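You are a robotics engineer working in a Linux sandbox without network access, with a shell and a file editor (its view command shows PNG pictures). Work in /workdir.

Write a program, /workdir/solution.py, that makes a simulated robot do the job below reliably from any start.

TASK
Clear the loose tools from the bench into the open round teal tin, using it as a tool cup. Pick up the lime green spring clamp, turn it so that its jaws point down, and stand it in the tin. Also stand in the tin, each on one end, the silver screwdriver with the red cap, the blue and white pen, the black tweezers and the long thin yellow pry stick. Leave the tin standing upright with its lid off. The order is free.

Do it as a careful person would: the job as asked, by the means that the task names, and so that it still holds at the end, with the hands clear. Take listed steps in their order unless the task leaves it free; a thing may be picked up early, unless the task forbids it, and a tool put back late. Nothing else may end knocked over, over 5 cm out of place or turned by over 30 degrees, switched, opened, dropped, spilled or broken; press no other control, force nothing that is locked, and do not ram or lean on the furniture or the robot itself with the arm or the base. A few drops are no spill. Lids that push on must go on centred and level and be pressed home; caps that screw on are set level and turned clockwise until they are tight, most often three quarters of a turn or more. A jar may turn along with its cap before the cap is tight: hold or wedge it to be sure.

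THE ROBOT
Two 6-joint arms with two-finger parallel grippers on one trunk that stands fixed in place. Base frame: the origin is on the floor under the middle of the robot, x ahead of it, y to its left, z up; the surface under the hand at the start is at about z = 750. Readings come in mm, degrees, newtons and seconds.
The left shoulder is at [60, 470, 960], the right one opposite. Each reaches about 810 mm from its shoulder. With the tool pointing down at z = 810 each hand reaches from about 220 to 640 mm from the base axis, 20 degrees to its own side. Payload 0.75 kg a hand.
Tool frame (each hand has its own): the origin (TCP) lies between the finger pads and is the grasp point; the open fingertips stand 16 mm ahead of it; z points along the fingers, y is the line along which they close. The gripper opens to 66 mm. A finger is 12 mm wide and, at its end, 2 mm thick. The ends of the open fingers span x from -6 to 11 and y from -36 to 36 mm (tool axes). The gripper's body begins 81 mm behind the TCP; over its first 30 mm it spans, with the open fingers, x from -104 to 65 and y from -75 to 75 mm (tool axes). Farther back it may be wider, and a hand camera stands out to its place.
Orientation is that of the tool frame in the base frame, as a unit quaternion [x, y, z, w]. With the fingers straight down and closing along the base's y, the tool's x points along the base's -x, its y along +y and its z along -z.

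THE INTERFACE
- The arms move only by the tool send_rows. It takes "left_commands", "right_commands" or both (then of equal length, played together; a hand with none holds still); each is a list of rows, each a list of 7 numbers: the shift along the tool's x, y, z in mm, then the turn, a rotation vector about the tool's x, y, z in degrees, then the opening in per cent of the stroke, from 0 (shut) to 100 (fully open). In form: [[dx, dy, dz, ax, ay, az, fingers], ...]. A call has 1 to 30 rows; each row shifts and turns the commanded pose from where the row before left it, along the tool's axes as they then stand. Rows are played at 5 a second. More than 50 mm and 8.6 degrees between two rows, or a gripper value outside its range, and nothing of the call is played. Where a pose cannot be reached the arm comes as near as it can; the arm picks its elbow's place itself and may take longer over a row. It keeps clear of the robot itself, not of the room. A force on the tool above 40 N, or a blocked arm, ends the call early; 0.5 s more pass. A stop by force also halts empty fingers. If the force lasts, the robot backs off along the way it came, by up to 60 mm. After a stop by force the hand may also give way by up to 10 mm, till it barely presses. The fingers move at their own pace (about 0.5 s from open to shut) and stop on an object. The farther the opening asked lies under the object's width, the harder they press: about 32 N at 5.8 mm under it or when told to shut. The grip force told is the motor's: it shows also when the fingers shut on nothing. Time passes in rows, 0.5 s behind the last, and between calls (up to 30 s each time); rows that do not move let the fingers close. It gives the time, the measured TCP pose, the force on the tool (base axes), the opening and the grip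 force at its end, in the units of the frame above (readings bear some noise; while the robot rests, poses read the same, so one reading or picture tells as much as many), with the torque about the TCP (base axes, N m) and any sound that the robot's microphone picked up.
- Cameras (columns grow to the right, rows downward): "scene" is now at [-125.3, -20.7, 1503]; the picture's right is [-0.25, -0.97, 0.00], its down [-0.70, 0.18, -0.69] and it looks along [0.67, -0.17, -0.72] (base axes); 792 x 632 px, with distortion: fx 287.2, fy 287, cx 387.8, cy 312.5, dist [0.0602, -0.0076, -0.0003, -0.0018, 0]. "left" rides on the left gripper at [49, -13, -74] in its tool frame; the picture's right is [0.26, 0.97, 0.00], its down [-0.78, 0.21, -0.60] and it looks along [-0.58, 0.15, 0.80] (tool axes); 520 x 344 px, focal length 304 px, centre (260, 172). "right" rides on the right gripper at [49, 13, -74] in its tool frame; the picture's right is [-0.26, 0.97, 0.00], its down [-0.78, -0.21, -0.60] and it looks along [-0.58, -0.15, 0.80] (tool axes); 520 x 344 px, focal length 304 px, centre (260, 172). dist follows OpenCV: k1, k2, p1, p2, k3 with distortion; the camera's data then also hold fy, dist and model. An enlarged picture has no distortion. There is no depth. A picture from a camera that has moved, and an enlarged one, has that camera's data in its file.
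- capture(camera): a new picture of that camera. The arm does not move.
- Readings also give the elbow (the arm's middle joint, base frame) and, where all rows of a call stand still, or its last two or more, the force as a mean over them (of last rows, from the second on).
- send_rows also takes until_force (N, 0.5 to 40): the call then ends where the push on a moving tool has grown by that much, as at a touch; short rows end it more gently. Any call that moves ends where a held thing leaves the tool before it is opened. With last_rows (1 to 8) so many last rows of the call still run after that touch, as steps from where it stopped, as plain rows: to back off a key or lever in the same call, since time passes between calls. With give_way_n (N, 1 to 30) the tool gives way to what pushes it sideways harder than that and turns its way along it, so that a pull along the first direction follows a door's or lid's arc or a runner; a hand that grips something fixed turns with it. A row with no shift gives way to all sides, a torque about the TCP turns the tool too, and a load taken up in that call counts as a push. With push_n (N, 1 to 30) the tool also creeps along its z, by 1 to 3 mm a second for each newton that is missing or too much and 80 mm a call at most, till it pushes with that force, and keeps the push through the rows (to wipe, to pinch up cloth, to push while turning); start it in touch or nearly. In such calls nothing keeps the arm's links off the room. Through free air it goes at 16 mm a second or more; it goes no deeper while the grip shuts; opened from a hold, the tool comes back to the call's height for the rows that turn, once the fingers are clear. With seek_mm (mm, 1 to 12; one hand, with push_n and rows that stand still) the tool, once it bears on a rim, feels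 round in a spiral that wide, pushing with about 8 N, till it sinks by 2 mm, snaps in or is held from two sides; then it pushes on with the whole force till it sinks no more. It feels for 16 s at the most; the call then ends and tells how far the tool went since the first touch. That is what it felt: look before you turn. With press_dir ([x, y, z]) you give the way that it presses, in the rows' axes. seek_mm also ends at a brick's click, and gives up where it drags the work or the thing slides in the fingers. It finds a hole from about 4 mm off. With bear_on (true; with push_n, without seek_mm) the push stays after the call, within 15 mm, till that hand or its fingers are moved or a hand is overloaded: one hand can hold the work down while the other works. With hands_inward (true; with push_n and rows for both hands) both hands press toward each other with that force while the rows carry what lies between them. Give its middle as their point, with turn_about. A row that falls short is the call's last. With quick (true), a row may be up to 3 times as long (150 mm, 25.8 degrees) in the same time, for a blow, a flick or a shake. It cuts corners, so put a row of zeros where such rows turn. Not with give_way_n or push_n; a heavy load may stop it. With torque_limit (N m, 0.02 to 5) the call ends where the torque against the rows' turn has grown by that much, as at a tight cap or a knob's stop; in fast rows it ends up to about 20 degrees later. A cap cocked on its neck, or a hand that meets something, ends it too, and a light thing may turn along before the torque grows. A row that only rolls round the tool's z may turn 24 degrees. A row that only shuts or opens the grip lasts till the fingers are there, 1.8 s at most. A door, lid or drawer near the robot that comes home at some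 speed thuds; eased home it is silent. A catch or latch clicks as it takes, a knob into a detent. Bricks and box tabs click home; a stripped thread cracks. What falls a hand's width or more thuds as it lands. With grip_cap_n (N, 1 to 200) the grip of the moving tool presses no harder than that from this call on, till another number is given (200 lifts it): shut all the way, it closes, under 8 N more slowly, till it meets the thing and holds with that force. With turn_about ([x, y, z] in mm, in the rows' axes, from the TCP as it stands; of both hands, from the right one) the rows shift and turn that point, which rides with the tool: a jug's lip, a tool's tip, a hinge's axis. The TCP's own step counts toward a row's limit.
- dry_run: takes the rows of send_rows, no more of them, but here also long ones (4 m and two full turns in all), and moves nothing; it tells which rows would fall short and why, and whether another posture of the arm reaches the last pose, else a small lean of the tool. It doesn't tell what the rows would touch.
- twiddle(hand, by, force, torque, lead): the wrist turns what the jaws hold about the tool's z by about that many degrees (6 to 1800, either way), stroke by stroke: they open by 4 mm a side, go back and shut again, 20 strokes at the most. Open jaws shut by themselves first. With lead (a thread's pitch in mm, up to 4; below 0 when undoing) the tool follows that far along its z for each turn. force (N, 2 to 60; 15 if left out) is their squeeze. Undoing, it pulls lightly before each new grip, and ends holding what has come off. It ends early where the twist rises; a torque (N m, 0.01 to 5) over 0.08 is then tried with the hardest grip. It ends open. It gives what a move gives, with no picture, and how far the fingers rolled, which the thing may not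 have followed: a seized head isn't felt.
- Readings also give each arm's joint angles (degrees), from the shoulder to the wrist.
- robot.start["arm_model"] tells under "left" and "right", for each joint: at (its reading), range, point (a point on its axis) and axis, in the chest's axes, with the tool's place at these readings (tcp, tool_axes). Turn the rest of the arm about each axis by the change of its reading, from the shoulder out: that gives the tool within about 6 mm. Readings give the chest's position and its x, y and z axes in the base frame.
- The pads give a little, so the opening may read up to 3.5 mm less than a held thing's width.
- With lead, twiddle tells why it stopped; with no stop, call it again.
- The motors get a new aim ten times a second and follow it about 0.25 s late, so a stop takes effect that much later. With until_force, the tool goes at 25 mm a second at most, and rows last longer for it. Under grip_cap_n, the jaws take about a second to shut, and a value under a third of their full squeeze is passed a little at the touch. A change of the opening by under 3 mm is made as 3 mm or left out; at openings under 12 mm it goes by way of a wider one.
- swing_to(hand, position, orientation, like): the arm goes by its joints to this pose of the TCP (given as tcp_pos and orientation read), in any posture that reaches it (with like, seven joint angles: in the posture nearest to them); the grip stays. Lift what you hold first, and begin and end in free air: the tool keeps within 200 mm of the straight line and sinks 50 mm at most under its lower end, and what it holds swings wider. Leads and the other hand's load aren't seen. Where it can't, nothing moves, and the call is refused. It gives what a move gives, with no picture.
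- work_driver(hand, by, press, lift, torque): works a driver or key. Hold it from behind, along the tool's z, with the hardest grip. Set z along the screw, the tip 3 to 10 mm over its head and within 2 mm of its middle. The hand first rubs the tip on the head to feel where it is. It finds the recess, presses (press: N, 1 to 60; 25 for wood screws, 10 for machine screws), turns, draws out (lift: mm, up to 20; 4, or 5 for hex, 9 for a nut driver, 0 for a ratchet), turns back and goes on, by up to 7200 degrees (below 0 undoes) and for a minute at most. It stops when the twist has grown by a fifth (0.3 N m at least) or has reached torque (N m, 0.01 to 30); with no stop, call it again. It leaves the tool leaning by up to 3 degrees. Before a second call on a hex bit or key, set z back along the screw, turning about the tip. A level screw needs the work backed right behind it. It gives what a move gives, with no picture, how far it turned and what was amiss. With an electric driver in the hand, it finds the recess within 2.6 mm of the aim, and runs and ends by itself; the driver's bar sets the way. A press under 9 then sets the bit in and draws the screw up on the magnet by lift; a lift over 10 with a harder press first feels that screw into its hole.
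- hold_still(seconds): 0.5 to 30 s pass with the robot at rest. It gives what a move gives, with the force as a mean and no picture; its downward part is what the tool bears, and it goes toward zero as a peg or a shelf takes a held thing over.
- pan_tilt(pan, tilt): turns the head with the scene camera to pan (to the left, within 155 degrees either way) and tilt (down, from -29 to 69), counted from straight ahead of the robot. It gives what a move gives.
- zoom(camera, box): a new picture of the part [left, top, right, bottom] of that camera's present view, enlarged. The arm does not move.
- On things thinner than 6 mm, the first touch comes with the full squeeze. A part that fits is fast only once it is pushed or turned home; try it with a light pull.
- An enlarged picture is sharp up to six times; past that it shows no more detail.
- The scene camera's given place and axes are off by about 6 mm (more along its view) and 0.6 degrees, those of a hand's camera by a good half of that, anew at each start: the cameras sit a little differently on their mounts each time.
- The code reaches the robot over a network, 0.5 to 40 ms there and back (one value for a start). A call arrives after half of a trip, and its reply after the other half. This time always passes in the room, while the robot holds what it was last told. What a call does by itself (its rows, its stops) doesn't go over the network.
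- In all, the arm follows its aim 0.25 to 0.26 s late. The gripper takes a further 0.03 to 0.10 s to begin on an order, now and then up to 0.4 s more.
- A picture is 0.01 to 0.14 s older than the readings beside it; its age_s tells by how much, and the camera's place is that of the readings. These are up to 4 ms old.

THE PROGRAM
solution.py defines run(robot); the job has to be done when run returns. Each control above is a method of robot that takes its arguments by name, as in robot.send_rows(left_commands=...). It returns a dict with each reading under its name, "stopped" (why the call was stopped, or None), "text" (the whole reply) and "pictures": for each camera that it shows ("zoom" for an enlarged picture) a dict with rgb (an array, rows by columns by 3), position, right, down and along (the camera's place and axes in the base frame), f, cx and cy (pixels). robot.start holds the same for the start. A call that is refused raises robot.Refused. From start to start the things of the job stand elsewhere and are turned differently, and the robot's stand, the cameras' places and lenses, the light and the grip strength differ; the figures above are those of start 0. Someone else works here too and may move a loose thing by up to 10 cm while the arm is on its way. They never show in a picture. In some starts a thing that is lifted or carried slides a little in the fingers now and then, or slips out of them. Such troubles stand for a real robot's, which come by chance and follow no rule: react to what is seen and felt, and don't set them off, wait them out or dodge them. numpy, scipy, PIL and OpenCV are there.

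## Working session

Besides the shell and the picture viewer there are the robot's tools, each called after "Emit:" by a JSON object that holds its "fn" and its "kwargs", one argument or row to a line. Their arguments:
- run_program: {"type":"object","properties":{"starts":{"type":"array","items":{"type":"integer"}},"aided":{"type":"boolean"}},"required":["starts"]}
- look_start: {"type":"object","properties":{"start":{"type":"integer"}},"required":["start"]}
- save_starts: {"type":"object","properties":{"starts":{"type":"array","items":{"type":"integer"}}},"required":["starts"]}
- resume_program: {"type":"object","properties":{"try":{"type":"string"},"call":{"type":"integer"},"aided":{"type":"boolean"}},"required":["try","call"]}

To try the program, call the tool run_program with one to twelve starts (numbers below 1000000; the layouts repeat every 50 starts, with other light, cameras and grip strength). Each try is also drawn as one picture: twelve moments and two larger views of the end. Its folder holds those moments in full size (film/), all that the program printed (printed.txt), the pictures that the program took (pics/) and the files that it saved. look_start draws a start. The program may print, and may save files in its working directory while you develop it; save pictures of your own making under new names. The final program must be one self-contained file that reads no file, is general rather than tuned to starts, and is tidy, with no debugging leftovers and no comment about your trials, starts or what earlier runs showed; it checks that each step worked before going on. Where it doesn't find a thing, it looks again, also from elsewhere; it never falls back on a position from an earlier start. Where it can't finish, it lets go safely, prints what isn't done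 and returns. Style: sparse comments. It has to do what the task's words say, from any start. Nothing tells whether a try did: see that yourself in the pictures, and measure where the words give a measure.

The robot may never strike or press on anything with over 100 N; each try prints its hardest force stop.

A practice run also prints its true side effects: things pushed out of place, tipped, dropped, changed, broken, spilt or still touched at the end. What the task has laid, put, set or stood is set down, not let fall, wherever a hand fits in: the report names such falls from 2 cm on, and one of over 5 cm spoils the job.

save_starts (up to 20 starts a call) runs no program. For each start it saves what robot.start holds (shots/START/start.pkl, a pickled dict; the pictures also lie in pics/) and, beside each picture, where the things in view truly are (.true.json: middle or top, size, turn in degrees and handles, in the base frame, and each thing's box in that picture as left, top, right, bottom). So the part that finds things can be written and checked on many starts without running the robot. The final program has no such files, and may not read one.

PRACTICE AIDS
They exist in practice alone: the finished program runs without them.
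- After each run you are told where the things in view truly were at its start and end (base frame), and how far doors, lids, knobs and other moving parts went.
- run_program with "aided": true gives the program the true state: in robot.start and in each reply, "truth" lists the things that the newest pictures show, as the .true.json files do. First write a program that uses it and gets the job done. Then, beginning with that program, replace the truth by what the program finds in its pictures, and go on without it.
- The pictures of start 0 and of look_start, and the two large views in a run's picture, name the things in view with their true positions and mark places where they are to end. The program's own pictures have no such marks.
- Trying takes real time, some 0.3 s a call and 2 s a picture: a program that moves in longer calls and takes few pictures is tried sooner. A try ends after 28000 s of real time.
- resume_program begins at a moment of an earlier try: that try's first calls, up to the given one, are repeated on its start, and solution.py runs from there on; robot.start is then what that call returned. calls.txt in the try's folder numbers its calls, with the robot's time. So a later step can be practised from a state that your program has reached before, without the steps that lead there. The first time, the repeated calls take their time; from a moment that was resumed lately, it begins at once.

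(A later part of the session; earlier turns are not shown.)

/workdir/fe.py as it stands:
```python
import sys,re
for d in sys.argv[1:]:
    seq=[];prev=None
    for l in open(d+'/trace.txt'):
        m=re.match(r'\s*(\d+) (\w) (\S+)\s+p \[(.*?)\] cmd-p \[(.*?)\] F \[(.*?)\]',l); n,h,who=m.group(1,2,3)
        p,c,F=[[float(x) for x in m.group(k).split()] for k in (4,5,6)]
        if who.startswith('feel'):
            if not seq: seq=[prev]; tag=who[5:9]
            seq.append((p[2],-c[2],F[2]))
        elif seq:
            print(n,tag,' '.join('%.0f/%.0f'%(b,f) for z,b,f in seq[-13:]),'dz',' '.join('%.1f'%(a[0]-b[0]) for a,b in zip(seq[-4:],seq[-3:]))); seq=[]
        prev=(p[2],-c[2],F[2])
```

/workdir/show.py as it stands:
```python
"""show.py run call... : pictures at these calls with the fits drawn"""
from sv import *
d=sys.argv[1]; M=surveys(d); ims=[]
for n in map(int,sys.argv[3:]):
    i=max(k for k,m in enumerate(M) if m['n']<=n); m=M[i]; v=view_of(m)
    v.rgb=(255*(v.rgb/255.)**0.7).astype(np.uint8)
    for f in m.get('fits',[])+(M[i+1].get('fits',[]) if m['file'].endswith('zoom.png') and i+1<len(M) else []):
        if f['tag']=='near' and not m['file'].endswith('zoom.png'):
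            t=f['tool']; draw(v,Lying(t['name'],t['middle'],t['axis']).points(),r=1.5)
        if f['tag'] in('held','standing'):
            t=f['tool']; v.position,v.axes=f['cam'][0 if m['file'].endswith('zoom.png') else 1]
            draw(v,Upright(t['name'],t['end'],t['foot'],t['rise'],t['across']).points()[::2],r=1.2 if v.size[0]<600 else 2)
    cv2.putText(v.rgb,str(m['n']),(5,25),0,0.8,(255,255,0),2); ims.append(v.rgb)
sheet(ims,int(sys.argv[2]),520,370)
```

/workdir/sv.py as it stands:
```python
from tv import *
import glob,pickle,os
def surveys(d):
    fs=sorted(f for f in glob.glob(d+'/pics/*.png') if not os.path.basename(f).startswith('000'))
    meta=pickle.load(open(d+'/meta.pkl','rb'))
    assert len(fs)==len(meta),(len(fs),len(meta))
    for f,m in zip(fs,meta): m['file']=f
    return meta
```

Emit:
{"fn": "run_program", "kwargs": {
  "starts": [3,9,15,16,17,18,19,10],
  "aided": true
}}

```text
start 3: the program ran to its end; ended at 469 s after 394 calls; force stops 0; side effects: none; picture: runs/017_start3/film.png
truly, at the start (base frame, mm): lime spring clamp middle [497.0, -146.0, 755.0], turned -34.0 degrees; teal tin top [587.0, 116.0, 754.0], turned 78.0 degrees; red capped screwdriver middle [400.0, 186.0, 755.0], turned 144.0 degrees; blue pen middle [505.0, -41.0, 755.0], turned -165.0 degrees; black tweezers middle [550.0, 230.0, 754.0], turned 142.0 degrees; yellow pry stick middle [427.0, 342.0, 752.0], turned 146.0 degrees; teal tin lid middle [550.0, 330.0, 755.0], turned -90.0 degrees; black tweezers leg middle [553.0, 233.0, 754.0], turned to -0.0 degrees (shut 0.0, open 4.0); clamp arm middle [488.0, -159.0, 755.0], turned to -0.0 degrees (shut 0.0, open 28.0); shielded earpiece speaker middle [647.0, 330.0, 754.0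], turned -88.0 degrees; heating plate switch middle [663.0, 260.0, 782.0], turned to -9.0 degrees (shut -9.0, open 9.0); clear mixed flex bag middle [673.0, 332.0, 754.0]; slim earpiece speaker middle [675.0, 331.0, 753.0], turned -91.0 degrees; blue test board middle [623.0, 494.0, 757.0], turned -45.0 degrees; charging port middle [696.0, 332.0, 754.0], turned 91.0 degrees; teal tin middle [587.0, 116.0, 781.0], turned 78.0 degrees
truly, at the end (base frame, mm): lime spring clamp middle [598.0, 108.0, 792.0], turned -68.0 degrees; teal tin top [586.0, 115.0, 754.0], turned 77.0 degrees; red capped screwdriver middle [600.0, 124.0, 804.0], turned -13.0 degrees; blue pen middle [568.0, 130.0, 819.0], turned 94.0 degrees; black tweezers middle [598.0, 117.0, 798.0], turned -13.0 degrees; yellow pry stick middle [580.0, 132.0, 805.0], turned -100.0 degrees; squeezed glue tube middle [498.0, 594.0, 757.0], turned -90.0 degrees; teal tin lid middle [550.0, 330.0, 755.0], turned -90.0 degrees; pink pick middle [592.0, 620.0, 761.0], turned -28.0 degrees; right white box middle [592.0, 631.0, 778.0], turned -93.0 degrees; blue test board middle [623.0, 494.0, 757.0], turned -45.0 degrees; white film scrap middle [522.0, 740.0, 763.0], turned -60.0 degrees; curing button middle [670.0, -490.0, 813.0], slid to -0.0 (shut 0.0, open 2.0); large foam tray middle [521.0, 748.0, 761.0], turned -95.0 degrees; removed phone display middle [624.0, 669.0, 807.0], turned -128.0 degrees; white tablet frame middle [511.0, 753.0, 753.0], turned -96.0 degrees
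truly, parts that move: black tweezers leg turns from 0 (shut) to 4 (open) degrees: -0 at the start, -0 to 3.9 on the way, -0 at the end; clamp arm turns from 0 (shut) to 28 (open) degrees: -0 at the start, -0 to 28 on the way, -0 at the end; heating plate switch turns from -9 (shut) to 9 (open) degrees: -9 at the start, -9 to -9 on the way, -9 at the end; test button slides from 0 (shut) to 2 (open) mm: -0 at the start, -0 to -0 on the way, -0 at the end; heat dial turns from 0 (shut) to 180 (open) degrees: 0 at the start, 0 to 0 on the way, 0 at the end; curing button slides from 0 (shut) to 2 (open) mm: -0 at the start, -0 to -0 on the way, -0 at the end; red capped screwdriver swivel turns from 0 (shut) to 360 (open) degrees: -0.1 at the start, -3.6 to 1.3 on the way, -3.6 at the end; cleaner start button slides from 0 (shut) to 2 (open) mm: -0 at the start, -0 to -0 on the way, -0 at the end

start 9: the program ran to its end; ended at 685 s after 545 calls; force stops 0; side effects: none; picture: runs/017_start9/film.png
truly, at the start (base frame, mm): lime spring clamp middle [549.0, -87.0, 755.0], turned -151.0 degrees; teal tin top [608.0, 66.0, 754.0], turned 86.0 degrees; red capped screwdriver middle [478.0, 95.0, 755.0], turned 28.0 degrees; blue pen middle [571.0, -178.0, 755.0], turned -168.0 degrees; black tweezers middle [642.0, 279.0, 754.0], turned -179.0 degrees; yellow pry stick middle [525.0, 341.0, 752.0], turned 84.0 degrees; red capped screwdriver swivel middle [535.0, 125.0, 755.0], turned to -0.0 degrees (shut 0.0, open 360.0); clamp arm middle [541.0, -73.0, 755.0], turned to -0.0 degrees (shut 0.0, open 28.0); teal tin middle [608.0, 66.0, 781.0], turned 86.0 degrees; teal tin lid middle [600.0, 330.0, 755.0], turned -90.0 degrees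; black tweezers leg middle [642.0, 283.0, 754.0], turned to -0.0 degrees (shut 0.0, open 4.0); glue brush middle [670.0, -112.0, 754.0], turned -90.0 degrees; heat dial middle [703.0, 114.0, 779.0], turned to 0.0 degrees (shut 0.0, open 180.0); heating plate switch middle [713.0, 260.0, 782.0], turned to -9.0 degrees (shut -9.0, open 9.0); test button middle [695.0, -25.0, 773.0], slid to -0.0 (shut 0.0, open 2.0); shielded earpiece speaker middle [697.0, 330.0, 754.0], turned -88.0 degrees
truly, at the end (base frame, mm): lime spring clamp middle [623.0, 50.0, 791.0], turned -29.0 degrees; teal tin top [609.0, 57.0, 754.0], turned 84.0 degrees; red capped screwdriver middle [621.0, 70.0, 804.0], turned 0.0 degrees; blue pen middle [607.0, 47.0, 821.0], turned 96.0 degrees; black tweezers middle [620.0, 62.0, 802.0], turned 175.0 degrees; yellow pry stick middle [599.0, 72.0, 804.0], turned 89.0 degrees; small glue cap middle [475.0, 629.0, 751.0], turned -90.0 degrees; squeezed glue tube middle [548.0, 594.0, 757.0], turned -90.0 degrees; teal tin lid middle [600.0, 330.0, 755.0], turned -90.0 degrees; pink pick middle [642.0, 620.0, 761.0], turned -28.0 degrees; right white box middle [642.0, 632.0, 778.0], turned -93.0 degrees; large foam tray middle [571.0, 749.0, 761.0], turned -95.0 degrees; blue test board middle [673.0, 494.0, 757.0], turned -44.0 degrees; white tablet frame middle [561.0, 753.0, 753.0], turned -96.0 degrees
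truly, parts that move: red capped screwdriver swivel turns from 0 (shut) to 360 (open) degrees: -0 at the start, -0.1 to 8.8 on the way, 6.5 at the end; clamp arm turns from 0 (shut) to 28 (open) degrees: -0 at the start, -0 to 28 on the way, -0 at the end; black tweezers leg turns from 0 (shut) to 4 (open) degrees: -0 at the start, -0 to 3.9 on the way, -0 at the end; heat dial turns from 0 (shut) to 180 (open) degrees: 0 at the start, 0 to 0 on the way, 0 at the end; heating plate switch turns from -9 (shut) to 9 (open) degrees: -9 at the start, -9 to -9 on the way, -9 at the end; test button slides from 0 (shut) to 2 (open) mm: -0 at the start, -0 to -0 on the way, -0 at the end; cleaner start button slides from 0 (shut) to 2 (open) mm: -0 at the start, -0 to -0 on the way, -0 at the end; curing button slides from 0 (shut) to 2 (open) mm: -0 at the start, -0 to -0 on the way, -0 at the end

start 15: the program ran to its end; ended at 444 s after 377 calls; force stops 1, the hardest at 40 N; side effects: none; picture: runs/017_start15/film.png
truly, at the start (base frame, mm): lime spring clamp middle [599.0, -165.0, 755.0], turned -85.0 degrees; teal tin top [529.0, 52.0, 754.0], turned 136.0 degrees; red capped screwdriver middle [428.0, 35.0, 755.0], turned 118.0 degrees; blue pen middle [431.0, -106.0, 755.0], turned -81.0 degrees; black tweezers middle [600.0, 171.0, 754.0], turned -50.0 degrees; yellow pry stick middle [439.0, 365.0, 752.0], turned 91.0 degrees; red capped screwdriver swivel middle [397.0, 92.0, 755.0], turned to -1.1 degrees (shut 0.0, open 360.0); teal tin lid middle [600.0, 330.0, 755.0], turned -90.0 degrees; black tweezers leg middle [596.0, 168.0, 754.0], turned to -0.0 degrees (shut 0.0, open 4.0); teal tin middle [529.0, 52.0,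 781.0], turned 136.0 degrees; heating plate switch middle [713.0, 260.0, 782.0], turned to -9.0 degrees (shut -9.0, open 9.0); shielded earpiece speaker middle [697.0, 330.0, 754.0], turned -88.0 degrees; clear mixed flex bag middle [723.0, 332.0, 754.0]; slim earpiece speaker middle [725.0, 331.0, 753.0], turned -91.0 degrees; heat dial middle [703.0, 114.0, 779.0], turned to 0.0 degrees (shut 0.0, open 180.0); blue test board middle [673.0, 494.0, 757.0], turned -44.0 degrees
truly, at the end (base frame, mm): lime spring clamp middle [527.0, 66.0, 792.0], turned 80.0 degrees; teal tin top [530.0, 52.0, 754.0], turned 135.0 degrees; red capped screwdriver middle [524.0, 38.0, 803.0], turned -69.0 degrees; blue pen middle [547.0, 39.0, 813.0], turned -174.0 degrees; black tweezers middle [541.0, 49.0, 799.0], turned 179.0 degrees; yellow pry stick middle [546.0, 45.0, 804.0], turned -178.0 degrees; small glue cap middle [475.0, 629.0, 751.0], turned -90.0 degrees; squeezed glue tube middle [548.0, 594.0, 757.0], turned -90.0 degrees; teal tin lid middle [600.0, 330.0, 755.0], turned -90.0 degrees; pink pick middle [642.0, 620.0, 761.0], turned -28.0 degrees; right white box middle [642.0, 632.0, 778.0], turned -93.0 degrees; large foam tray middle [571.0, 749.0, 761.0], turned -95.0 degrees; white tablet frame middle [561.0, 753.0, 753.0], turned -96.0 degrees; blue test board middle [673.0, 494.0, 757.0], turned -44.0 degrees
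truly, parts that move: red capped screwdriver swivel turns from 0 (shut) to 360 (open) degrees: -1.1 at the start, -13.8 to -1.1 on the way, -13.8 at the end; black tweezers leg turns from 0 (shut) to 4 (open) degrees: -0 at the start, -0 to 3.9 on the way, -0 at the end; heating plate switch turns from -9 (shut) to 9 (open) degrees: -9 at the start, -9 to -9 on the way, -9 at the end; heat dial turns from 0 (shut) to 180 (open) degrees: 0 at the start, 0 to 0 on the way, 0 at the end; clamp arm turns from 0 (shut) to 28 (open) degrees: -0 at the start, -0 to 28 on the way, -0 at the end; test button slides from 0 (shut) to 2 (open) mm: -0 at the start, -0 to -0 on the way, -0 at the end; cleaner start button slides from 0 (shut) to 2 (open) mm: -0 at the start, -0 to -0 on the way, -0 at the end
The stick was stood in the tin, but could not be seen there afterwards.

start 16: the program ran to its end; ended at 568 s after 518 calls; force stops 1, the hardest at 40 N; side effects: none; picture: runs/017_start16/film.png
truly, at the start (base frame, mm): lime spring clamp middle [507.0, 5.0, 755.0], turned -84.0 degrees; teal tin top [588.0, 29.0, 754.0], turned -12.0 degrees; red capped screwdriver middle [455.0, 145.0, 754.0], turned 177.0 degrees; blue pen middle [472.0, -224.0, 755.0], turned 54.0 degrees; black tweezers middle [619.0, 202.0, 754.0], turned -4.0 degrees; yellow pry stick middle [493.0, 330.0, 752.0], turned 47.0 degrees; red capped screwdriver swivel middle [391.0, 149.0, 754.0], turned to 0.0 degrees (shut 0.0, open 360.0); teal tin lid middle [600.0, 330.0, 755.0], turned -90.0 degrees; clamp arm middle [491.0, 3.0, 755.0], turned to -0.0 degrees (shut 0.0, open 28.0); black tweezers leg middle [619.0, 198.0, 754.0], turned to -0.0 degrees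 (shut 0.0, open 4.0); teal tin middle [588.0, 29.0, 781.0], turned -12.0 degrees; heating plate switch middle [713.0, 260.0, 782.0], turned to -9.0 degrees (shut -9.0, open 9.0); heat dial middle [703.0, 114.0, 779.0], turned to 0.0 degrees (shut 0.0, open 180.0); shielded earpiece speaker middle [697.0, 330.0, 754.0], turned -88.0 degrees
truly, at the end (base frame, mm): lime spring clamp middle [598.0, 24.0, 791.0], turned 12.0 degrees; teal tin top [586.0, 31.0, 754.0], turned -17.0 degrees; red capped screwdriver middle [585.0, 28.0, 809.0], turned -24.0 degrees; blue pen middle [599.0, 49.0, 812.0], turned -166.0 degrees; black tweezers middle [596.0, 39.0, 802.0], turned -168.0 degrees; yellow pry stick middle [603.0, 36.0, 804.0], turned -169.0 degrees; small glue cap middle [475.0, 629.0, 751.0], turned -90.0 degrees; squeezed glue tube middle [548.0, 594.0, 757.0], turned -90.0 degrees; teal tin lid middle [600.0, 330.0, 755.0], turned -90.0 degrees; pink pick middle [642.0, 620.0, 761.0], turned -28.0 degrees; right white box middle [642.0, 632.0, 778.0], turned -93.0 degrees; large foam tray middle [571.0, 749.0, 761.0], turned -95.0 degrees; blue test board middle [673.0, 494.0, 757.0], turned -44.0 degrees; white tablet frame middle [561.0, 753.0, 753.0], turned -96.0 degrees
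truly, parts that move: red capped screwdriver swivel turns from 0 (shut) to 360 (open) degrees: 0 at the start, 0 to 0 on the way, -0 at the end; clamp arm turns from 0 (shut) to 28 (open) degrees: -0 at the start, -0 to 28 on the way, -0 at the end; black tweezers leg turns from 0 (shut) to 4 (open) degrees: -0 at the start, -0 to 3.9 on the way, 0 at the end; heating plate switch turns from -9 (shut) to 9 (open) degrees: -9 at the start, -9 to -9 on the way, -9 at the end; heat dial turns from 0 (shut) to 180 (open) degrees: 0 at the start, 0 to 0 on the way, 0 at the end; test button slides from 0 (shut) to 2 (open) mm: -0 at the start, -0 to -0 on the way, -0 at the end; cleaner lid turns from 0 (shut) to 105 (open) degrees: -0 at the start, -0 to -0 on the way, -0 at the end
The stick was stood in the tin, but could not be seen there afterwards.

start 17: the program ran to its end; ended at 518 s after 435 calls; force stops 1, the hardest at 40 N; side effects: none; picture: runs/017_start17/film.png
truly, at the start (base frame, mm): lime spring clamp middle [447.0, -181.0, 755.0], turned 0.0 degrees; teal tin top [429.0, 47.0, 754.0], turned -102.0 degrees; red capped screwdriver middle [357.0, 27.0, 755.0], turned 89.0 degrees; blue pen middle [426.0, -115.0, 755.0], turned -157.0 degrees; black tweezers middle [506.0, 186.0, 754.0], turned 148.0 degrees; yellow pry stick middle [418.0, 118.0, 752.0], turned 178.0 degrees; red capped screwdriver swivel middle [358.0, 92.0, 755.0], turned to -0.0 degrees (shut 0.0, open 360.0); black tweezers leg middle [508.0, 190.0, 754.0], turned to -0.0 degrees (shut 0.0, open 4.0); teal tin middle [429.0, 47.0, 781.0], turned -102.0 degrees; teal tin lid middle [500.0, 330.0, 755.0], turned -90.0 degrees; heating plate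 switch middle [613.0, 260.0, 782.0], turned to -9.0 degrees (shut -9.0, open 9.0); heat dial middle [603.0, 114.0, 779.0], turned to 0.0 degrees (shut 0.0, open 180.0); shielded earpiece speaker middle [597.0, 330.0, 754.0], turned -88.0 degrees; clear mixed flex bag middle [623.0, 332.0, 754.0]; slim earpiece speaker middle [625.0, 331.0, 753.0], turned -91.0 degrees; heating plate middle [685.0, 180.0, 784.0], turned -90.0 degrees
truly, at the end (base frame, mm): lime spring clamp middle [421.0, 71.0, 792.0], turned 79.0 degrees; teal tin top [425.0, 58.0, 754.0], turned -109.0 degrees; red capped screwdriver middle [409.0, 50.0, 804.0], turned -108.0 degrees; blue pen middle [432.0, 39.0, 811.0], turned -46.0 degrees; black tweezers middle [441.0, 55.0, 800.0], turned 33.0 degrees; yellow pry stick middle [439.0, 43.0, 805.0], turned -2.0 degrees; squeezed glue tube middle [448.0, 594.0, 757.0], turned -90.0 degrees; teal tin lid middle [500.0, 330.0, 755.0], turned -90.0 degrees; pink pick middle [542.0, 620.0, 761.0], turned -28.0 degrees; right white box middle [542.0, 632.0, 778.0], turned -93.0 degrees; blue test board middle [573.0, 494.0, 757.0], turned -44.0 degrees; curing button middle [620.0, -490.0, 813.0], slid to -0.0 (shut 0.0, open 2.0); removed phone display middle [574.0, 669.0, 807.0], turned -128.0 degrees; white film scrap middle [471.0, 740.0, 763.0], turned -60.0 degrees; large foam tray middle [471.0, 749.0, 761.0], turned -95.0 degrees; glue pot lid middle [588.0, -353.0, 766.0], turned -90.0 degrees
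truly, parts that move: red capped screwdriver swivel turns from 0 (shut) to 360 (open) degrees: -0 at the start, -5.2 to 31.7 on the way, 1.7 at the end; black tweezers leg turns from 0 (shut) to 4 (open) degrees: -0 at the start, -0 to 3.9 on the way, -0 at the end; heating plate switch turns from -9 (shut) to 9 (open) degrees: -9 at the start, -9 to -9 on the way, -9 at the end; heat dial turns from 0 (shut) to 180 (open) degrees: 0 at the start, 0 to 0 on the way, 0 at the end; clamp arm turns from 0 (shut) to 28 (open) degrees: -0 at the start, -0 to 28 on the way, -0 at the end; curing button slides from 0 (shut) to 2 (open) mm: -0 at the start, -0 to -0 on the way, -0 at the end; test button slides from 0 (shut) to 2 (open) mm: -0 at the start, -0 to -0 on the way, -0 at the end; cleaner start button slides from 0 (shut) to 2 (open) mm: -0 at the start, -0 to -0 on the way, -0 at the end

start 18: the program ran to its end; ended at 775 s after 637 calls; force stops 0; side effects: none; picture: runs/017_start18/film.png
truly, at the start (base frame, mm): lime spring clamp middle [381.0, -71.0, 755.0], turned -54.0 degrees; teal tin top [484.0, 115.0, 754.0], turned 27.0 degrees; red capped screwdriver middle [366.0, 53.0, 755.0], turned -4.0 degrees; blue pen middle [367.0, -146.0, 755.0], turned -9.0 degrees; black tweezers middle [426.0, 222.0, 754.0], turned -155.0 degrees; yellow pry stick middle [406.0, 405.0, 752.0], turned 82.0 degrees; clamp arm middle [368.0, -81.0, 755.0], turned to -0.0 degrees (shut 0.0, open 28.0); teal tin lid middle [500.0, 380.0, 755.0], turned -90.0 degrees; black tweezers leg middle [424.0, 226.0, 754.0], turned to -0.0 degrees (shut 0.0, open 4.0); heating plate switch middle [613.0, 310.0, 782.0], turned to -9.0 degrees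 (shut -9.0, open 9.0); red capped screwdriver swivel middle [431.0, 49.0, 755.0], turned to -0.0 degrees (shut 0.0, open 360.0); shielded earpiece speaker middle [597.0, 380.0, 754.0], turned -88.0 degrees; clear mixed flex bag middle [623.0, 382.0, 754.0]; teal tin middle [484.0, 115.0, 781.0], turned 27.0 degrees; slim earpiece speaker middle [625.0, 381.0, 753.0], turned -91.0 degrees; heat dial middle [603.0, 164.0, 779.0], turned to 0.0 degrees (shut 0.0, open 180.0)
truly, at the end (base frame, mm): lime spring clamp middle [480.0, 130.0, 793.0], turned -65.0 degrees; teal tin top [486.0, 115.0, 754.0], turned 22.0 degrees; red capped screwdriver middle [499.0, 108.0, 803.0], turned 5.0 degrees; blue pen middle [500.0, 113.0, 820.0], turned -72.0 degrees; black tweezers middle [487.0, 100.0, 801.0], turned -48.0 degrees; yellow pry stick middle [480.0, 95.0, 807.0], turned -54.0 degrees; teal tin lid middle [500.0, 380.0, 755.0], turned -90.0 degrees; squeezed glue tube middle [448.0, 644.0, 757.0], turned -90.0 degrees; curing button middle [620.0, -440.0, 813.0], slid to -0.0 (shut 0.0, open 2.0); blue test board middle [573.0, 544.0, 757.0], turned -45.0 degrees; right white box middle [542.0, 681.0, 778.0], turned -93.0 degrees; shielded earpiece speaker middle [597.0, 380.0, 754.0], turned -88.0 degrees; glue pot lid middle [588.0, -303.0, 766.0], turned -90.0 degrees; ultraviolet glue pot middle [588.0, -303.0, 759.0], turned -90.0 degrees; removed phone display middle [574.0, 719.0, 807.0], turned -128.0 degrees; slim earpiece speaker middle [625.0, 381.0, 753.0], turned -91.0 degrees
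truly, parts that move: clamp arm turns from 0 (shut) to 28 (open) degrees: -0 at the start, -0 to 28 on the way, -0 at the end; black tweezers leg turns from 0 (shut) to 4 (open) degrees: -0 at the start, -0 to 3.9 on the way, -0 at the end; heating plate switch turns from -9 (shut) to 9 (open) degrees: -9 at the start, -9 to -9 on the way, -9 at the end; red capped screwdriver swivel turns from 0 (shut) to 360 (open) degrees: -0 at the start, -82.8 to 1.6 on the way, -82.8 at the end; heat dial turns from 0 (shut) to 180 (open) degrees: 0 at the start, 0 to 0 on the way, 0 at the end; test button slides from 0 (shut) to 2 (open) mm: -0 at the start, -0 to -0 on the way, -0 at the end; curing button slides from 0 (shut) to 2 (open) mm: -0 at the start, -0 to -0 on the way, -0 at the end; cleaner start button slides from 0 (shut) to 2 (open) mm: -0 at the start, -0 to -0 on the way, -0 at the end
pen: the hand is not over it
pen: the hand is not over it

start 19: the program ran to its end; ended at 426 s after 371 calls; force stops 0; side effects: none; picture: runs/017_start19/film.png
truly, at the start (base frame, mm): lime spring clamp middle [564.0, -190.0, 755.0], turned 18.0 degrees; teal tin top [457.0, 22.0, 754.0], turned -84.0 degrees; red capped screwdriver middle [378.0, -18.0, 755.0], turned -77.0 degrees; blue pen middle [373.0, -190.0, 755.0], turned -107.0 degrees; black tweezers middle [496.0, 223.0, 754.0], turned 85.0 degrees; yellow pry stick middle [364.0, 209.0, 752.0], turned -77.0 degrees; red capped screwdriver swivel middle [393.0, -81.0, 755.0], turned to -0.0 degrees (shut 0.0, open 360.0); teal tin middle [457.0, 22.0, 781.0], turned -84.0 degrees; black tweezers leg middle [500.0, 222.0, 754.0], turned to -0.0 degrees (shut 0.0, open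 4.0); clamp arm middle [570.0, -205.0, 755.0], turned to -0.0 degrees (shut 0.0, open 28.0); teal tin lid middle [550.0, 280.0, 755.0], turned -90.0 degrees; glue brush middle [620.0, -162.0, 754.0], turned -90.0 degrees; test button middle [645.0, -75.0, 773.0], slid to -0.0 (shut 0.0, open 2.0); heat dial middle [653.0, 64.0, 779.0], turned to 0.0 degrees (shut 0.0, open 180.0); heating plate switch middle [663.0, 210.0, 782.0], turned to -9.0 degrees (shut -9.0, open 9.0); logic board middle [635.0, -260.0, 751.0], turned -86.0 degrees
truly, at the end (base frame, mm): lime spring clamp middle [446.0, 37.0, 792.0], turned 73.0 degrees; teal tin top [452.0, 25.0, 754.0], turned -81.0 degrees; red capped screwdriver middle [467.0, 20.0, 803.0], turned 20.0 degrees; blue pen middle [436.0, 11.0, 812.0], turned 82.0 degrees; black tweezers middle [450.0, 7.0, 802.0], turned 136.0 degrees; yellow pry stick middle [470.0, 31.0, 804.0], turned 55.0 degrees; small glue cap middle [425.0, 579.0, 751.0], turned -90.0 degrees; squeezed glue tube middle [498.0, 544.0, 757.0], turned -90.0 degrees; pink pick middle [592.0, 570.0, 761.0], turned -28.0 degrees; right white box middle [592.0, 581.0, 778.0], turned -93.0 degrees; large foam tray middle [521.0, 698.0, 761.0], turned -95.0 degrees; white tablet frame middle [511.0, 703.0, 753.0], turned -96.0 degrees; removed phone display middle [624.0, 619.0, 807.0], turned -128.0 degrees; purple pick case middle [612.0, 558.0, 758.0], turned -93.0 degrees; teal tin lid middle [550.0, 280.0, 755.0], turned -90.0 degrees; blue test board middle [623.0, 444.0, 757.0], turned -45.0 degrees
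truly, parts that move: red capped screwdriver swivel turns from 0 (shut) to 360 (open) degrees: -0 at the start, -12.8 to -0 on the way, -2.4 at the end; black tweezers leg turns from 0 (shut) to 4 (open) degrees: -0 at the start, -0 to 3.9 on the way, -0 at the end; clamp arm turns from 0 (shut) to 28 (open) degrees: -0 at the start, -0 to 28 on the way, -0 at the end; test button slides from 0 (shut) to 2 (open) mm: -0 at the start, -0 to -0 on the way, -0 at the end; heat dial turns from 0 (shut) to 180 (open) degrees: 0 at the start, 0 to 0 on the way, 0 at the end; heating plate switch turns from -9 (shut) to 9 (open) degrees: -9 at the start, -9 to -9 on the way, -9 at the end; curing button slides from 0 (shut) to 2 (open) mm: -0 at the start, -0 to -0 on the way, -0 at the end; cleaner start button slides from 0 (shut) to 2 (open) mm: -0 at the start, -0 to -0 on the way, -0 at the end

start 10: the program ran to its end; ended at 497 s after 429 calls; force stops 0; side effects: none; picture: runs/017_start10/film.png
truly, at the start (base frame, mm): lime spring clamp middle [501.0, -20.0, 755.0], turned 178.0 degrees; teal tin top [460.0, 63.0, 754.0], turned 91.0 degrees; red capped screwdriver middle [447.0, 140.0, 755.0], turned -23.0 degrees; blue pen middle [465.0, -143.0, 755.0], turned 3.0 degrees; black tweezers middle [458.0, 325.0, 754.0], turned 46.0 degrees; yellow pry stick middle [371.0, 130.0, 752.0], turned -81.0 degrees; teal tin middle [460.0, 63.0, 781.0], turned 91.0 degrees; clamp arm middle [501.0, -4.0, 755.0], turned to -0.0 degrees (shut 0.0, open 28.0); black tweezers leg middle [461.0, 321.0, 754.0], turned to -0.0 degrees (shut 0.0, open 4.0); teal tin lid middle [550.0, 330.0, 755.0], turned -90.0 degrees; glue brush middle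 [620.0, -112.0, 754.0], turned -90.0 degrees; test button middle [645.0, -25.0, 773.0], slid to -0.0 (shut 0.0, open 2.0); logic board middle [635.0, -210.0, 751.0], turned -86.0 degrees; heating plate switch middle [663.0, 260.0, 782.0], turned to -9.0 degrees (shut -9.0, open 9.0); speaker tester middle [675.0, 5.0, 763.0], turned -90.0 degrees; heat dial middle [653.0, 114.0, 779.0], turned to 0.0 degrees (shut 0.0, open 180.0)
truly, at the end (base frame, mm): lime spring clamp middle [447.0, 77.0, 792.0], turned 98.0 degrees; teal tin top [457.0, 64.0, 754.0], turned 91.0 degrees; red capped screwdriver middle [463.0, 48.0, 804.0], turned -23.0 degrees; blue pen middle [479.0, 72.0, 821.0], turned 166.0 degrees; black tweezers middle [468.0, 62.0, 799.0], turned -176.0 degrees; yellow pry stick middle [474.0, 58.0, 804.0], turned -173.0 degrees; squeezed glue tube middle [498.0, 594.0, 757.0], turned -90.0 degrees; teal tin lid middle [550.0, 330.0, 755.0], turned -90.0 degrees; pink pick middle [592.0, 620.0, 761.0], turned -28.0 degrees; right white box middle [592.0, 632.0, 778.0], turned -93.0 degrees; blue test board middle [623.0, 494.0, 757.0], turned -44.0 degrees; white film scrap middle [521.0, 740.0, 763.0], turned -60.0 degrees; curing button middle [670.0, -490.0, 813.0], slid to -0.0 (shut 0.0, open 2.0); large foam tray middle [521.0, 749.0, 761.0], turned -95.0 degrees; removed phone display middle [624.0, 669.0, 807.0], turned -128.0 degrees; white tablet frame middle [511.0, 753.0, 753.0], turned -96.0 degrees
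truly, parts that move: clamp arm turns from 0 (shut) to 28 (open) degrees: -0 at the start, -0 to 28 on the way, -0 at the end; black tweezers leg turns from 0 (shut) to 4 (open) degrees: -0 at the start, -0 to 3.9 on the way, -0 at the end; test button slides from 0 (shut) to 2 (open) mm: -0 at the start, -0 to -0 on the way, -0 at the end; heating plate switch turns from -9 (shut) to 9 (open) degrees: -9 at the start, -9 to -9 on the way, -9 at the end; heat dial turns from 0 (shut) to 180 (open) degrees: 0 at the start, 0 to 0 on the way, 0 at the end; curing button slides from 0 (shut) to 2 (open) mm: -0 at the start, -0 to -0 on the way, -0 at the end; red capped screwdriver swivel turns from 0 (shut) to 360 (open) degrees: -0 at the start, -2.3 to 9.2 on the way, 8.2 at the end
```

```bash
cd /workdir && python ev.py runs/017_*
```

```text
017_start10 relay claR claR z4 tweL z2 stiL z-2 <250:sti 0.07> relay scrL scrL z6 penR z4 t=497
017_start15 relay claR claR z1 tweL z5 stiL <<193:STOP (left hand): the force on the tool passed its limit>> z2 scrL z7 penL z4 <372:sti 0.01> t=444
017_start16 relay claL <<20:STOP (left hand): the force on the tool passed its limit>> claL z4 tweL z-0 stiL z-1 scrL z4 penR <361:notin 40> <390:notin 46> <415:notin 68> <438:notin 67> <465:notin 41> <468:sti 0.05> z-1 <513:sti -0.01> t=568
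017_start17 claR z9 relay stiL <68:tight left 121.42 4.45 4.45> tweL z2 stiL <<183:STOP (left hand): the force on the tool passed its limit>> z-5 relay scrR scrR <290:held 0.19> <296:held 0.20> z8 penR <383:notin 47> z4 t=518
017_start18 claR <49:held 0.21> z7 tweL z-2 stiL z3 relay scrL scrL <378:notin 33> z8 penR <<455:the hand is not over it>> penR <<488:the hand is not over it>> penR <560:notin 47> <587:notin 45> z7 t=775
017_start19 relay claR claR z3 tweL z2 stiL z4 scrR z4 penR z3 t=426
017_start3 relay claR claL z4 tweL z-1 <178:twe 0.05> stiL <203:twe 0.05> z2 scrL <281:held 0.17> z3 penL z1 <389:align 0.44> t=469
017_start9 relay claR claL z3 relay tweL tweL z0 stiL z2 relay scrL scrL z-2 relay penR penL z-1 t=685
```

```bash
cd /workdir && awk '$1>=178 && $1<=196' runs/017_start15/trace.txt | cut -c1-160; echo; awk '$1>=8 && $1<=23' runs/017_start16/trace.txt | cut -c1-160; echo; awk '$1>=160 && $1<=186' runs/017_start17/trace.txt | cut -c1-160
```

```text
179 l travel<pick    p [437.8 316.6 816.1] cmd-p [1.9 -1.3 -3.6] F [-11.2 6.8 2.4] w 65.9/66 g 0 q [ 30  30  99 -18  63 -49]
181 l line<pick      p [438.7 317.2 789.5] cmd-p [-3.4 3.8 -7.1] F [2.5 -1.8 5.4] w 25.9/26 g 0 q [ 30  33  98 -19  60 -48]
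182 l line<pick      p [437.0 318.3 780.4] cmd-p [-3.7 3.4 -7.1] F [1.7 -2.1 5.3] w 25.9/26 g 0 q [ 30  34  99 -19  58 -47]
184 l feel<pick      p [436.9 318.7 778.1] cmd-p [-3.6 3.0 -6.8] F [2.3 -2.9 5.5] w 25.9/26 g 0 q [ 30  34  99 -19  58 -47]
185 l feel<pick      p [436.7 318.4 775.6] cmd-p [-3.4 3.2 -6.3] F [3.3 -1.9 4.7] w 25.9/26 g 0 q [ 30  35  99 -19  57 -47]
186 l feel<pick      p [436.3 318.8 773.9] cmd-p [-2.9 2.8 -6.6] F [-1.7 -1.1 6.1] w 25.9/26 g 0 q [ 30  35  99 -19  57 -47]
187 l feel<pick      p [435.9 319.6 771.9] cmd-p [-2.3 1.8 -6.6] F [-2.5 0.5 5.7] w 25.9/26 g 0 q [ 30  35  99 -19  57 -46]
188 l feel<pick      p [435.1 319.8 768.8] cmd-p [-1.2 1.2 -5.5] F [-4.6 3.3 4.7] w 25.9/26 g 0 q [ 30  35  99 -19  57 -46]
189 l feel<pick      p [434.9 320.2 765.5] cmd-p [-0.4 0.4 -4.2] F [-9.2 4.8 4.7] w 25.9/26 g 0 q [ 30  36  99 -19  57 -46]
190 l feel<pick      p [435.2 320.2 765.3] cmd-p [-0.1 -0.2 -6.0] F [-10.3 5.0 8.7] w 26.3/26 g 1 q [ 30  36  99 -19  57 -46]
191 l feel<pick      p [435.6 320.1 765.1] cmd-p [0.1 -0.6 -7.8] F [-18.3 9.9 14.8] w 27.0/26 g 3 q [ 30  36  99 -19  57 -46]
192 l grip<pick      p [433.0 319.8 765.0] cmd-p [2.7 -0.3 -5.7] F [-22.3 9.3 14.2] w 15.5/14 g 5 q [ 30  36  99 -19  58 -46]
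193 l grip<pick      p [431.8 319.3 765.3] cmd-p [3.9 0.2 -6.0] F [-5.7 2.7 -0.1] w 3.3/0 g 33 q [ 30  36  99 -19  58 -46]
194 l line<pick      p [432.0 319.0 814.9] cmd-p [3.9 -2.6 12.8] F [-0.1 -0.2 -8.5] w 3.3/0 g 33 q [ 30  30  98 -18  65 -49]
195 l travel<stand   p [513.9 138.7 984.6] cmd-p [0.2 0.6 -7.5] F [2.3 -0.5 5.0] w 3.3/0 g 33 q [  21   22   99   88   45 -101]

  9 l line<pick      p [495.1 12.2 788.7] cmd-p [-0.2 -2.9 -1.9] F [-22.3 21.7 3.7] w 40.0/40 g 0 q [ 45  62  40   3  65 139]
 10 l line<pick      p [497.0 9.3 782.5] cmd-p [-1.5 -0.6 -2.0] F [-24.7 25.0 3.2] w 40.0/40 g 0 q [ 46  64  38   3  65 139]
 12 l feel<pick      p [497.4 8.8 781.3] cmd-p [-1.9 -0.1 -2.8] F [-7.2 6.1 4.3] w 40.0/40 g 0 q [ 45  65  36   4  66 138]
 13 l feel<pick      p [497.2 8.9 779.1] cmd-p [-1.8 -0.1 -2.6] F [1.4 -3.0 3.8] w 40.0/40 g 0 q [ 46  64  37   3  65 139]
 14 l feel<pick      p [497.5 8.5 778.9] cmd-p [-2.2 0.5 -4.4] F [-0.3 0.5 3.9] w 40.0/40 g 0 q [ 45  64  38   4  65 138]
 15 l feel<pick      p [497.3 9.1 776.8] cmd-p [-2.1 0.1 -4.3] F [-10.0 10.5 4.4] w 40.0/40 g 0 q [ 45  65  37   4  65 138]
 16 l feel<pick      p [498.1 8.2 776.0] cmd-p [-3.0 1.1 -5.5] F [2.4 -2.9 5.3] w 40.0/40 g 0 q [ 45  65  37   4  64 138]
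 17 l feel<pick      p [497.9 8.3 774.1] cmd-p [-3.2 1.3 -5.6] F [6.6 -6.8 5.5] w 40.0/40 g 0 q [ 46  65  38   4  64 139]
 18 l feel<pick      p [497.6 8.9 771.4] cmd-p [-3.1 1.0 -4.9] F [19.7 -18.9 7.6] w 40.0/40 g 0 q [ 46  65  38   4  64 138]
 19 l feel<pick      p [497.7 8.9 771.3] cmd-p [-3.4 1.1 -6.8] F [19.0 -18.1 9.4] w 40.2/40 g 0 q [ 45  65  38   4  64 138]
 20 l grip<pick      p [497.1 8.8 771.3] cmd-p [-2.8 1.2 -4.8] F [-14.9 14.6 -1.7] w 33.4/26 g 0 q [ 45  65  38   4  64 138]
 21 l grip<pick      p [497.2 8.4 771.0] cmd-p [-0.1 0.4 -1.4] F [9.6 -8.5 1.9] w 21.6/0 g 28 q [ 45  65  38   4  63 138]
 22 l line<pick      p [496.5 9.7 822.1] cmd-p [4.7 -4.4 24.1] F [-2.1 2.4 -9.1] w 21.4/0 g 28 q [ 45  60  37   4  69 138]
 23 l travel<lay     p [491.4 229.4 813.5] cmd-p [5.3 2.1 11.6] F [22.1 -10.4 -5.8] w 21.4/0 g 28 q [25 42 74 11 71 51]

160 l grip<stand     p [438.5 70.6 854.4] cmd-p [-4.4 0.3 -0.3] F [8.1 -3.9 -4.6] w 3.2/0 g 26 q [  35   38  113  137   54 -145]
161 l grip<stand     p [436.8 70.8 852.8] cmd-p [-2.7 0.1 1.3] F [5.8 -4.1 -4.2] w 21.2/21 g 0 q [  35   38  113  136   54 -145]
162 l line<stand     p [427.4 96.6 883.5] cmd-p [-0.7 2.2 11.5] F [10.6 -8.6 -10.4] w 21.2/21 g 0 q [  32   30  119  133   54 -143]
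163 l line<stand     p [413.2 138.0 924.7] cmd-p [-2.5 1.4 8.5] F [11.4 -7.4 -9.0] w 21.2/21 g 0 q [  27   20  127  126   55 -138]
166 r travel<park    p [302.2 -485.1 1002.9] cmd-p [-3.4 -3.3 2.4] F [12.1 -0.8 2.9] w 65.9/66 g 0 q [ -4 -28 128   1  70  -1]
167 l travel<park    p [300.5 484.1 1002.5] cmd-p [-3.5 3.7 0.7] F [11.9 0.4 1.7] w 65.9/66 g 0 q [ -4 -28 128   1  70  -1]
171 l travel<pick    p [373.1 271.1 816.6] cmd-p [1.2 -1.0 -4.0] F [-10.2 6.7 4.5] w 65.9/66 g 0 q [ 22  18 120  29  41  83]
173 l line<pick      p [382.1 261.7 789.4] cmd-p [-4.2 2.8 -7.6] F [1.7 -0.3 6.8] w 25.9/26 g 0 q [ 24  22 120  32  34  88]
174 l line<pick      p [383.4 264.0 780.2] cmd-p [-4.7 4.1 -7.3] F [3.2 -2.4 6.1] w 25.9/26 g 0 q [ 23  23 120  34  33  86]
176 l feel<pick      p [383.5 264.2 778.3] cmd-p [-4.8 3.9 -7.4] F [3.8 -1.7 5.7] w 25.9/26 g 0 q [ 23  24 120  34  32  85]
177 l feel<pick      p [383.2 264.2 775.9] cmd-p [-4.5 3.8 -7.0] F [3.6 -1.3 6.1] w 25.9/26 g 0 q [ 23  24 121  35  32  85]
178 l feel<pick      p [382.9 264.3 773.3] cmd-p [-4.2 3.6 -6.4] F [2.6 -1.8 5.5] w 25.9/26 g 0 q [ 23  25 121  35  32  85]
179 l feel<pick      p [382.2 264.6 771.2] cmd-p [-3.3 3.2 -6.3] F [0.7 1.3 5.9] w 25.9/26 g 0 q [ 23  25 121  35  31  84]
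180 l feel<pick      p [381.9 264.8 769.2] cmd-p [-2.7 2.9 -6.3] F [-3.3 1.0 7.6] w 25.9/26 g 0 q [ 23  25 121  35  31  84]
181 l feel<pick      p [382.2 264.7 769.1] cmd-p [-2.5 2.7 -8.2] F [-5.2 3.8 13.1] w 26.6/26 g 2 q [ 23  25 120  35  31  84]
182 l grip<pick      p [379.6 264.7 768.8] cmd-p [0.1 2.7 -5.9] F [-11.3 5.8 14.3] w 15.8/14 g 7 q [ 24  25 121  35  32  84]
183 l grip<pick      p [380.0 264.4 769.1] cmd-p [-0.3 3.0 -6.2] F [3.1 -1.1 1.2] w 4.3/0 g 2 q [ 24  25 121  35  32  84]
184 l line<pick      p [378.1 266.4 817.4] cmd-p [6.0 -3.8 11.5] F [-3.4 0.5 -10.5] w 3.6/0 g 26 q [ 23  17 120  29  39  92]
185 l travel<stand   p [410.6 149.1 988.9] cmd-p [-2.7 -2.1 10.1] F [10.8 -5.5 -4.6] w 3.6/0 g 26 q [  26    6  122   99   41 -113]
```

```bash
cd /workdir && awk '$1>=320' runs/017_start16/log.txt | cut -c1-150; python fe.py runs/017_start16 | tail -8
```

```text
326   felt True [-1.5 -1.7 -13.5] force [-8.1 -3.7 11.4]
329   lifted 9.40 grip z -0.28
334   align 0.73 tin 0.63 [583.0 31.8] [4.7 0.5 -0.4] [-0.5 2.0 12.0]
334     in clamp 0.91 [-2.5 -5.4 0.2] lean 15@-59
334     in tweezers 0.26 [-19.7 10.1 6.6] lean 35@0
334     in stick 0.16 [-23.8 -7.5 7.1] lean 40@9
334     in screwdriver 0.35 [-21.3 1.9 2.6] lean 24@-18
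334   way [-2.5 5.0] lean 20@-60 az 62
337   held 0.26 [2.6 -3.3 7.3] 0.9 deg tin 0.70
337   way [2.5 7.5] lean 20@-75 az 61
344   held 0.47 [5.4 -0.9 -0.1] 1.4 deg tin 0.69
360   felt True [-0.7 9.6 -21.6] force [-15.3 -11.0 11.0]
361   NOT IN [7.7 -5.5 40.3]
365   align 0.69 tin 0.70 [584.3 33.0] [3.7 1.2 0.6] [-2.0 4.2 10.0]
365     in clamp 0.93 [-0.6 -7.2 1.3] lean 12@-26
365     in tweezers 0.30 [-16.3 6.0 18.5] lean 42@5
365     in stick 0.17 [-22.6 -6.4 3.9] lean 39@9
365     in screwdriver 0.33 [-19.2 0.2 1.3] lean 24@-7
365   way [-5.0 20.0] lean 5@-15 az 61
368   held 0.44 [-4.6 -1.7 -7.6] 1.8 deg tin 0.71
368   way [-5.0 20.0] lean 5@-15 az 61
375   held 0.42 [0.4 0.2 -1.1] 0.6 deg tin 0.71
389   felt True [-2.5 1.6 -18.5] force [-8.7 -8.1 10.3]
390   NOT IN [-2.5 24.2 45.7]
394   align 0.71 tin 0.70 [583.8 35.9] [5.0 -0.7 -1.8] [-0.3 1.1 10.2]
394     in clamp 0.90 [-0.5 -4.7 3.0] lean 10@-50
394     in tweezers 0.33 [-10.5 8.0 17.4] lean 36@0
394     in stick 0.14 [-23.6 -3.6 4.3] lean 37@5
394     in screwdriver 0.31 [-18.9 0.1 2.1] lean 22@-10
394   way [-15.0 -10.0] lean 5@15 az 61
397   held 0.33 [-6.8 -0.2 1.4] 0.9 deg tin 0.70
397   way [-15.0 -10.0] lean 5@15 az 61
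404   held 0.45 [1.9 0.2 1.7] 0.5 deg tin 0.70
414   felt True [-1.0 0.6 -1.2] force [-0.3 0.6 10.8]
415   NOT IN [-9.2 -1.8 68.1]
418   align 0.71 tin 0.71 [584.5 35.5] [5.0 -0.3 -1.2] [0.1 -0.5 9.2]
418     in clamp 0.89 [-1.3 -4.6 3.1] lean 12@-49
418     in tweezers 0.35 [-9.1 7.4 20.8] lean 38@1
418     in stick 0.09 [-24.2 -6.0 5.5] lean 38@8
418     in screwdriver 0.33 [-20.1 5.5 2.0] lean 25@-20
418   way [-15.0 -10.0] lean 5@-15 az 61
421   held 0.35 [-1.2 0.4 -0.7] 0.7 deg tin 0.71
421   way [-15.0 -10.0] lean 5@-15 az 61
428   held 0.47 [2.8 -0.1 1.3] 0.8 deg tin 0.71
437   felt True [-1.7 2.5 -1.4] force [-3.1 -2.3 11.4]
438   NOT IN [-11.8 -3.8 67.2]
441   align 0.70 tin 0.70 [585.3 35.4] [5.4 -0.6 -1.4] [0.4 -1.4 10.7]
441     in clamp 0.89 [-1.5 -6.5 0.9] lean 11@-46
441     in tweezers 0.35 [-9.9 8.5 21.4] lean 37@1
441     in stick 0.15 [-23.7 -8.1 5.0] lean 38@11
441     in screwdriver 0.35 [-20.8 7.5 1.6] lean 26@-24
441   way [-15.0 2.5] lean 15@-60 az 62
444   held 0.33 [-0.5 0.6 4.8] 0.7 deg tin 0.71
444   way [-15.0 2.5] lean 15@-60 az 62
450   held 0.52 [3.8 -0.6 -0.5] 1.0 deg tin 0.69
464   felt True [-2.6 6.2 -19.4] force [-5.2 -4.5 7.8]
465   NOT IN [-10.9 -6.2 40.9]
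468   align 0.71 tin 0.71 [580.4 33.7] [4.7 0.2 -0.6] [-0.2 0.8 9.4]
468     in clamp 0.82 [2.0 -4.5 -1.4] lean 9@-67
468     in tweezers 0.31 [-14.2 3.5 4.3] lean 33@13
468     in stick 0.05 [-19.1 -3.3 0.1] lean 36@12
468     in screwdriver 0.31 [-21.9 7.9 3.2] lean 23@-26
468   way [-12.5 15.0] lean 5@0 az 61
471   held 0.41 [-4.7 -1.6 -7.1] 2.9 deg tin 0.73
471   way [-12.5 15.0] lean 5@0 az 61
478   held 0.49 [3.2 0.6 1.3] 1.1 deg tin 0.72
507   felt True [-5.6 0.6 -65.2] force [-3.6 -5.0 9.7]
507   DOWN [-12.4 17.4 -0.6]
513   align 0.61 tin 0.65 [580.8 34.0] [4.0 -0.7 -1.6] [-1.0 3.8 6.7]
513     in clamp 0.82 [-4.6 -5.4 -0.0] lean 11@-46
513     in tweezers 0.27 [-16.5 2.0 7.9] lean 24@17
513     in stick -0.01 [-21.3 -9.1 1.0] lean 35@18
513     in screwdriver 0.42 [-22.1 9.3 3.3] lean 23@-28
513     in pen 0.40 [-22.0 6.8 0.7] lean 30@16
518 SURVEY t=568 tin 0.64, tin 0.47, lid 0.38, lid 0.96, sti -1.00, sti -1.00 tin [581.1 34.1 750.0]
518 END t=568
303 lowe 11/5 11/6 13/5 14/5 14/5 12/5 13/6 12/6 12/6 12/5 11/7 14/7 17/11 dz 3.7 0.2 0.1
327 pick 4/6 3/6 2/6 2/6 2/6 3/6 3/8 4/11 dz 1.7 2.2 0.2
361 lowe -4/8 -3/8 -3/7 -2/7 -3/8 -2/8 -3/8 -2/8 -1/8 1/10 4/11 6/11 dz 0.6 0.3 0.5
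390 lowe 4/4 4/6 4/4 5/4 4/6 4/5 5/5 8/6 10/8 13/10 dz 0.5 0.2 0.3
415 lowe 10/7 12/7 15/8 18/9 20/9 23/11 dz 0.4 0.2 0.1
438 lowe 8/6 11/8 14/9 16/10 19/11 dz 0.3 0.5 0.4
465 lowe 1/6 1/5 1/6 -0/6 -2/8 -1/8 1/8 3/8 6/10 8/8 dz 0.9 0.4 0.5
508 lowe 2/5 3/5 3/6 3/5 6/4 4/5 4/4 5/4 2/6 4/5 6/6 9/7 12/10 dz 0.3 0.2 0.2
```

```bash
cd /workdir && python show.py runs/017_start16 4 332 334 343 344 402 404 477 478
```

```text
(no output)
```

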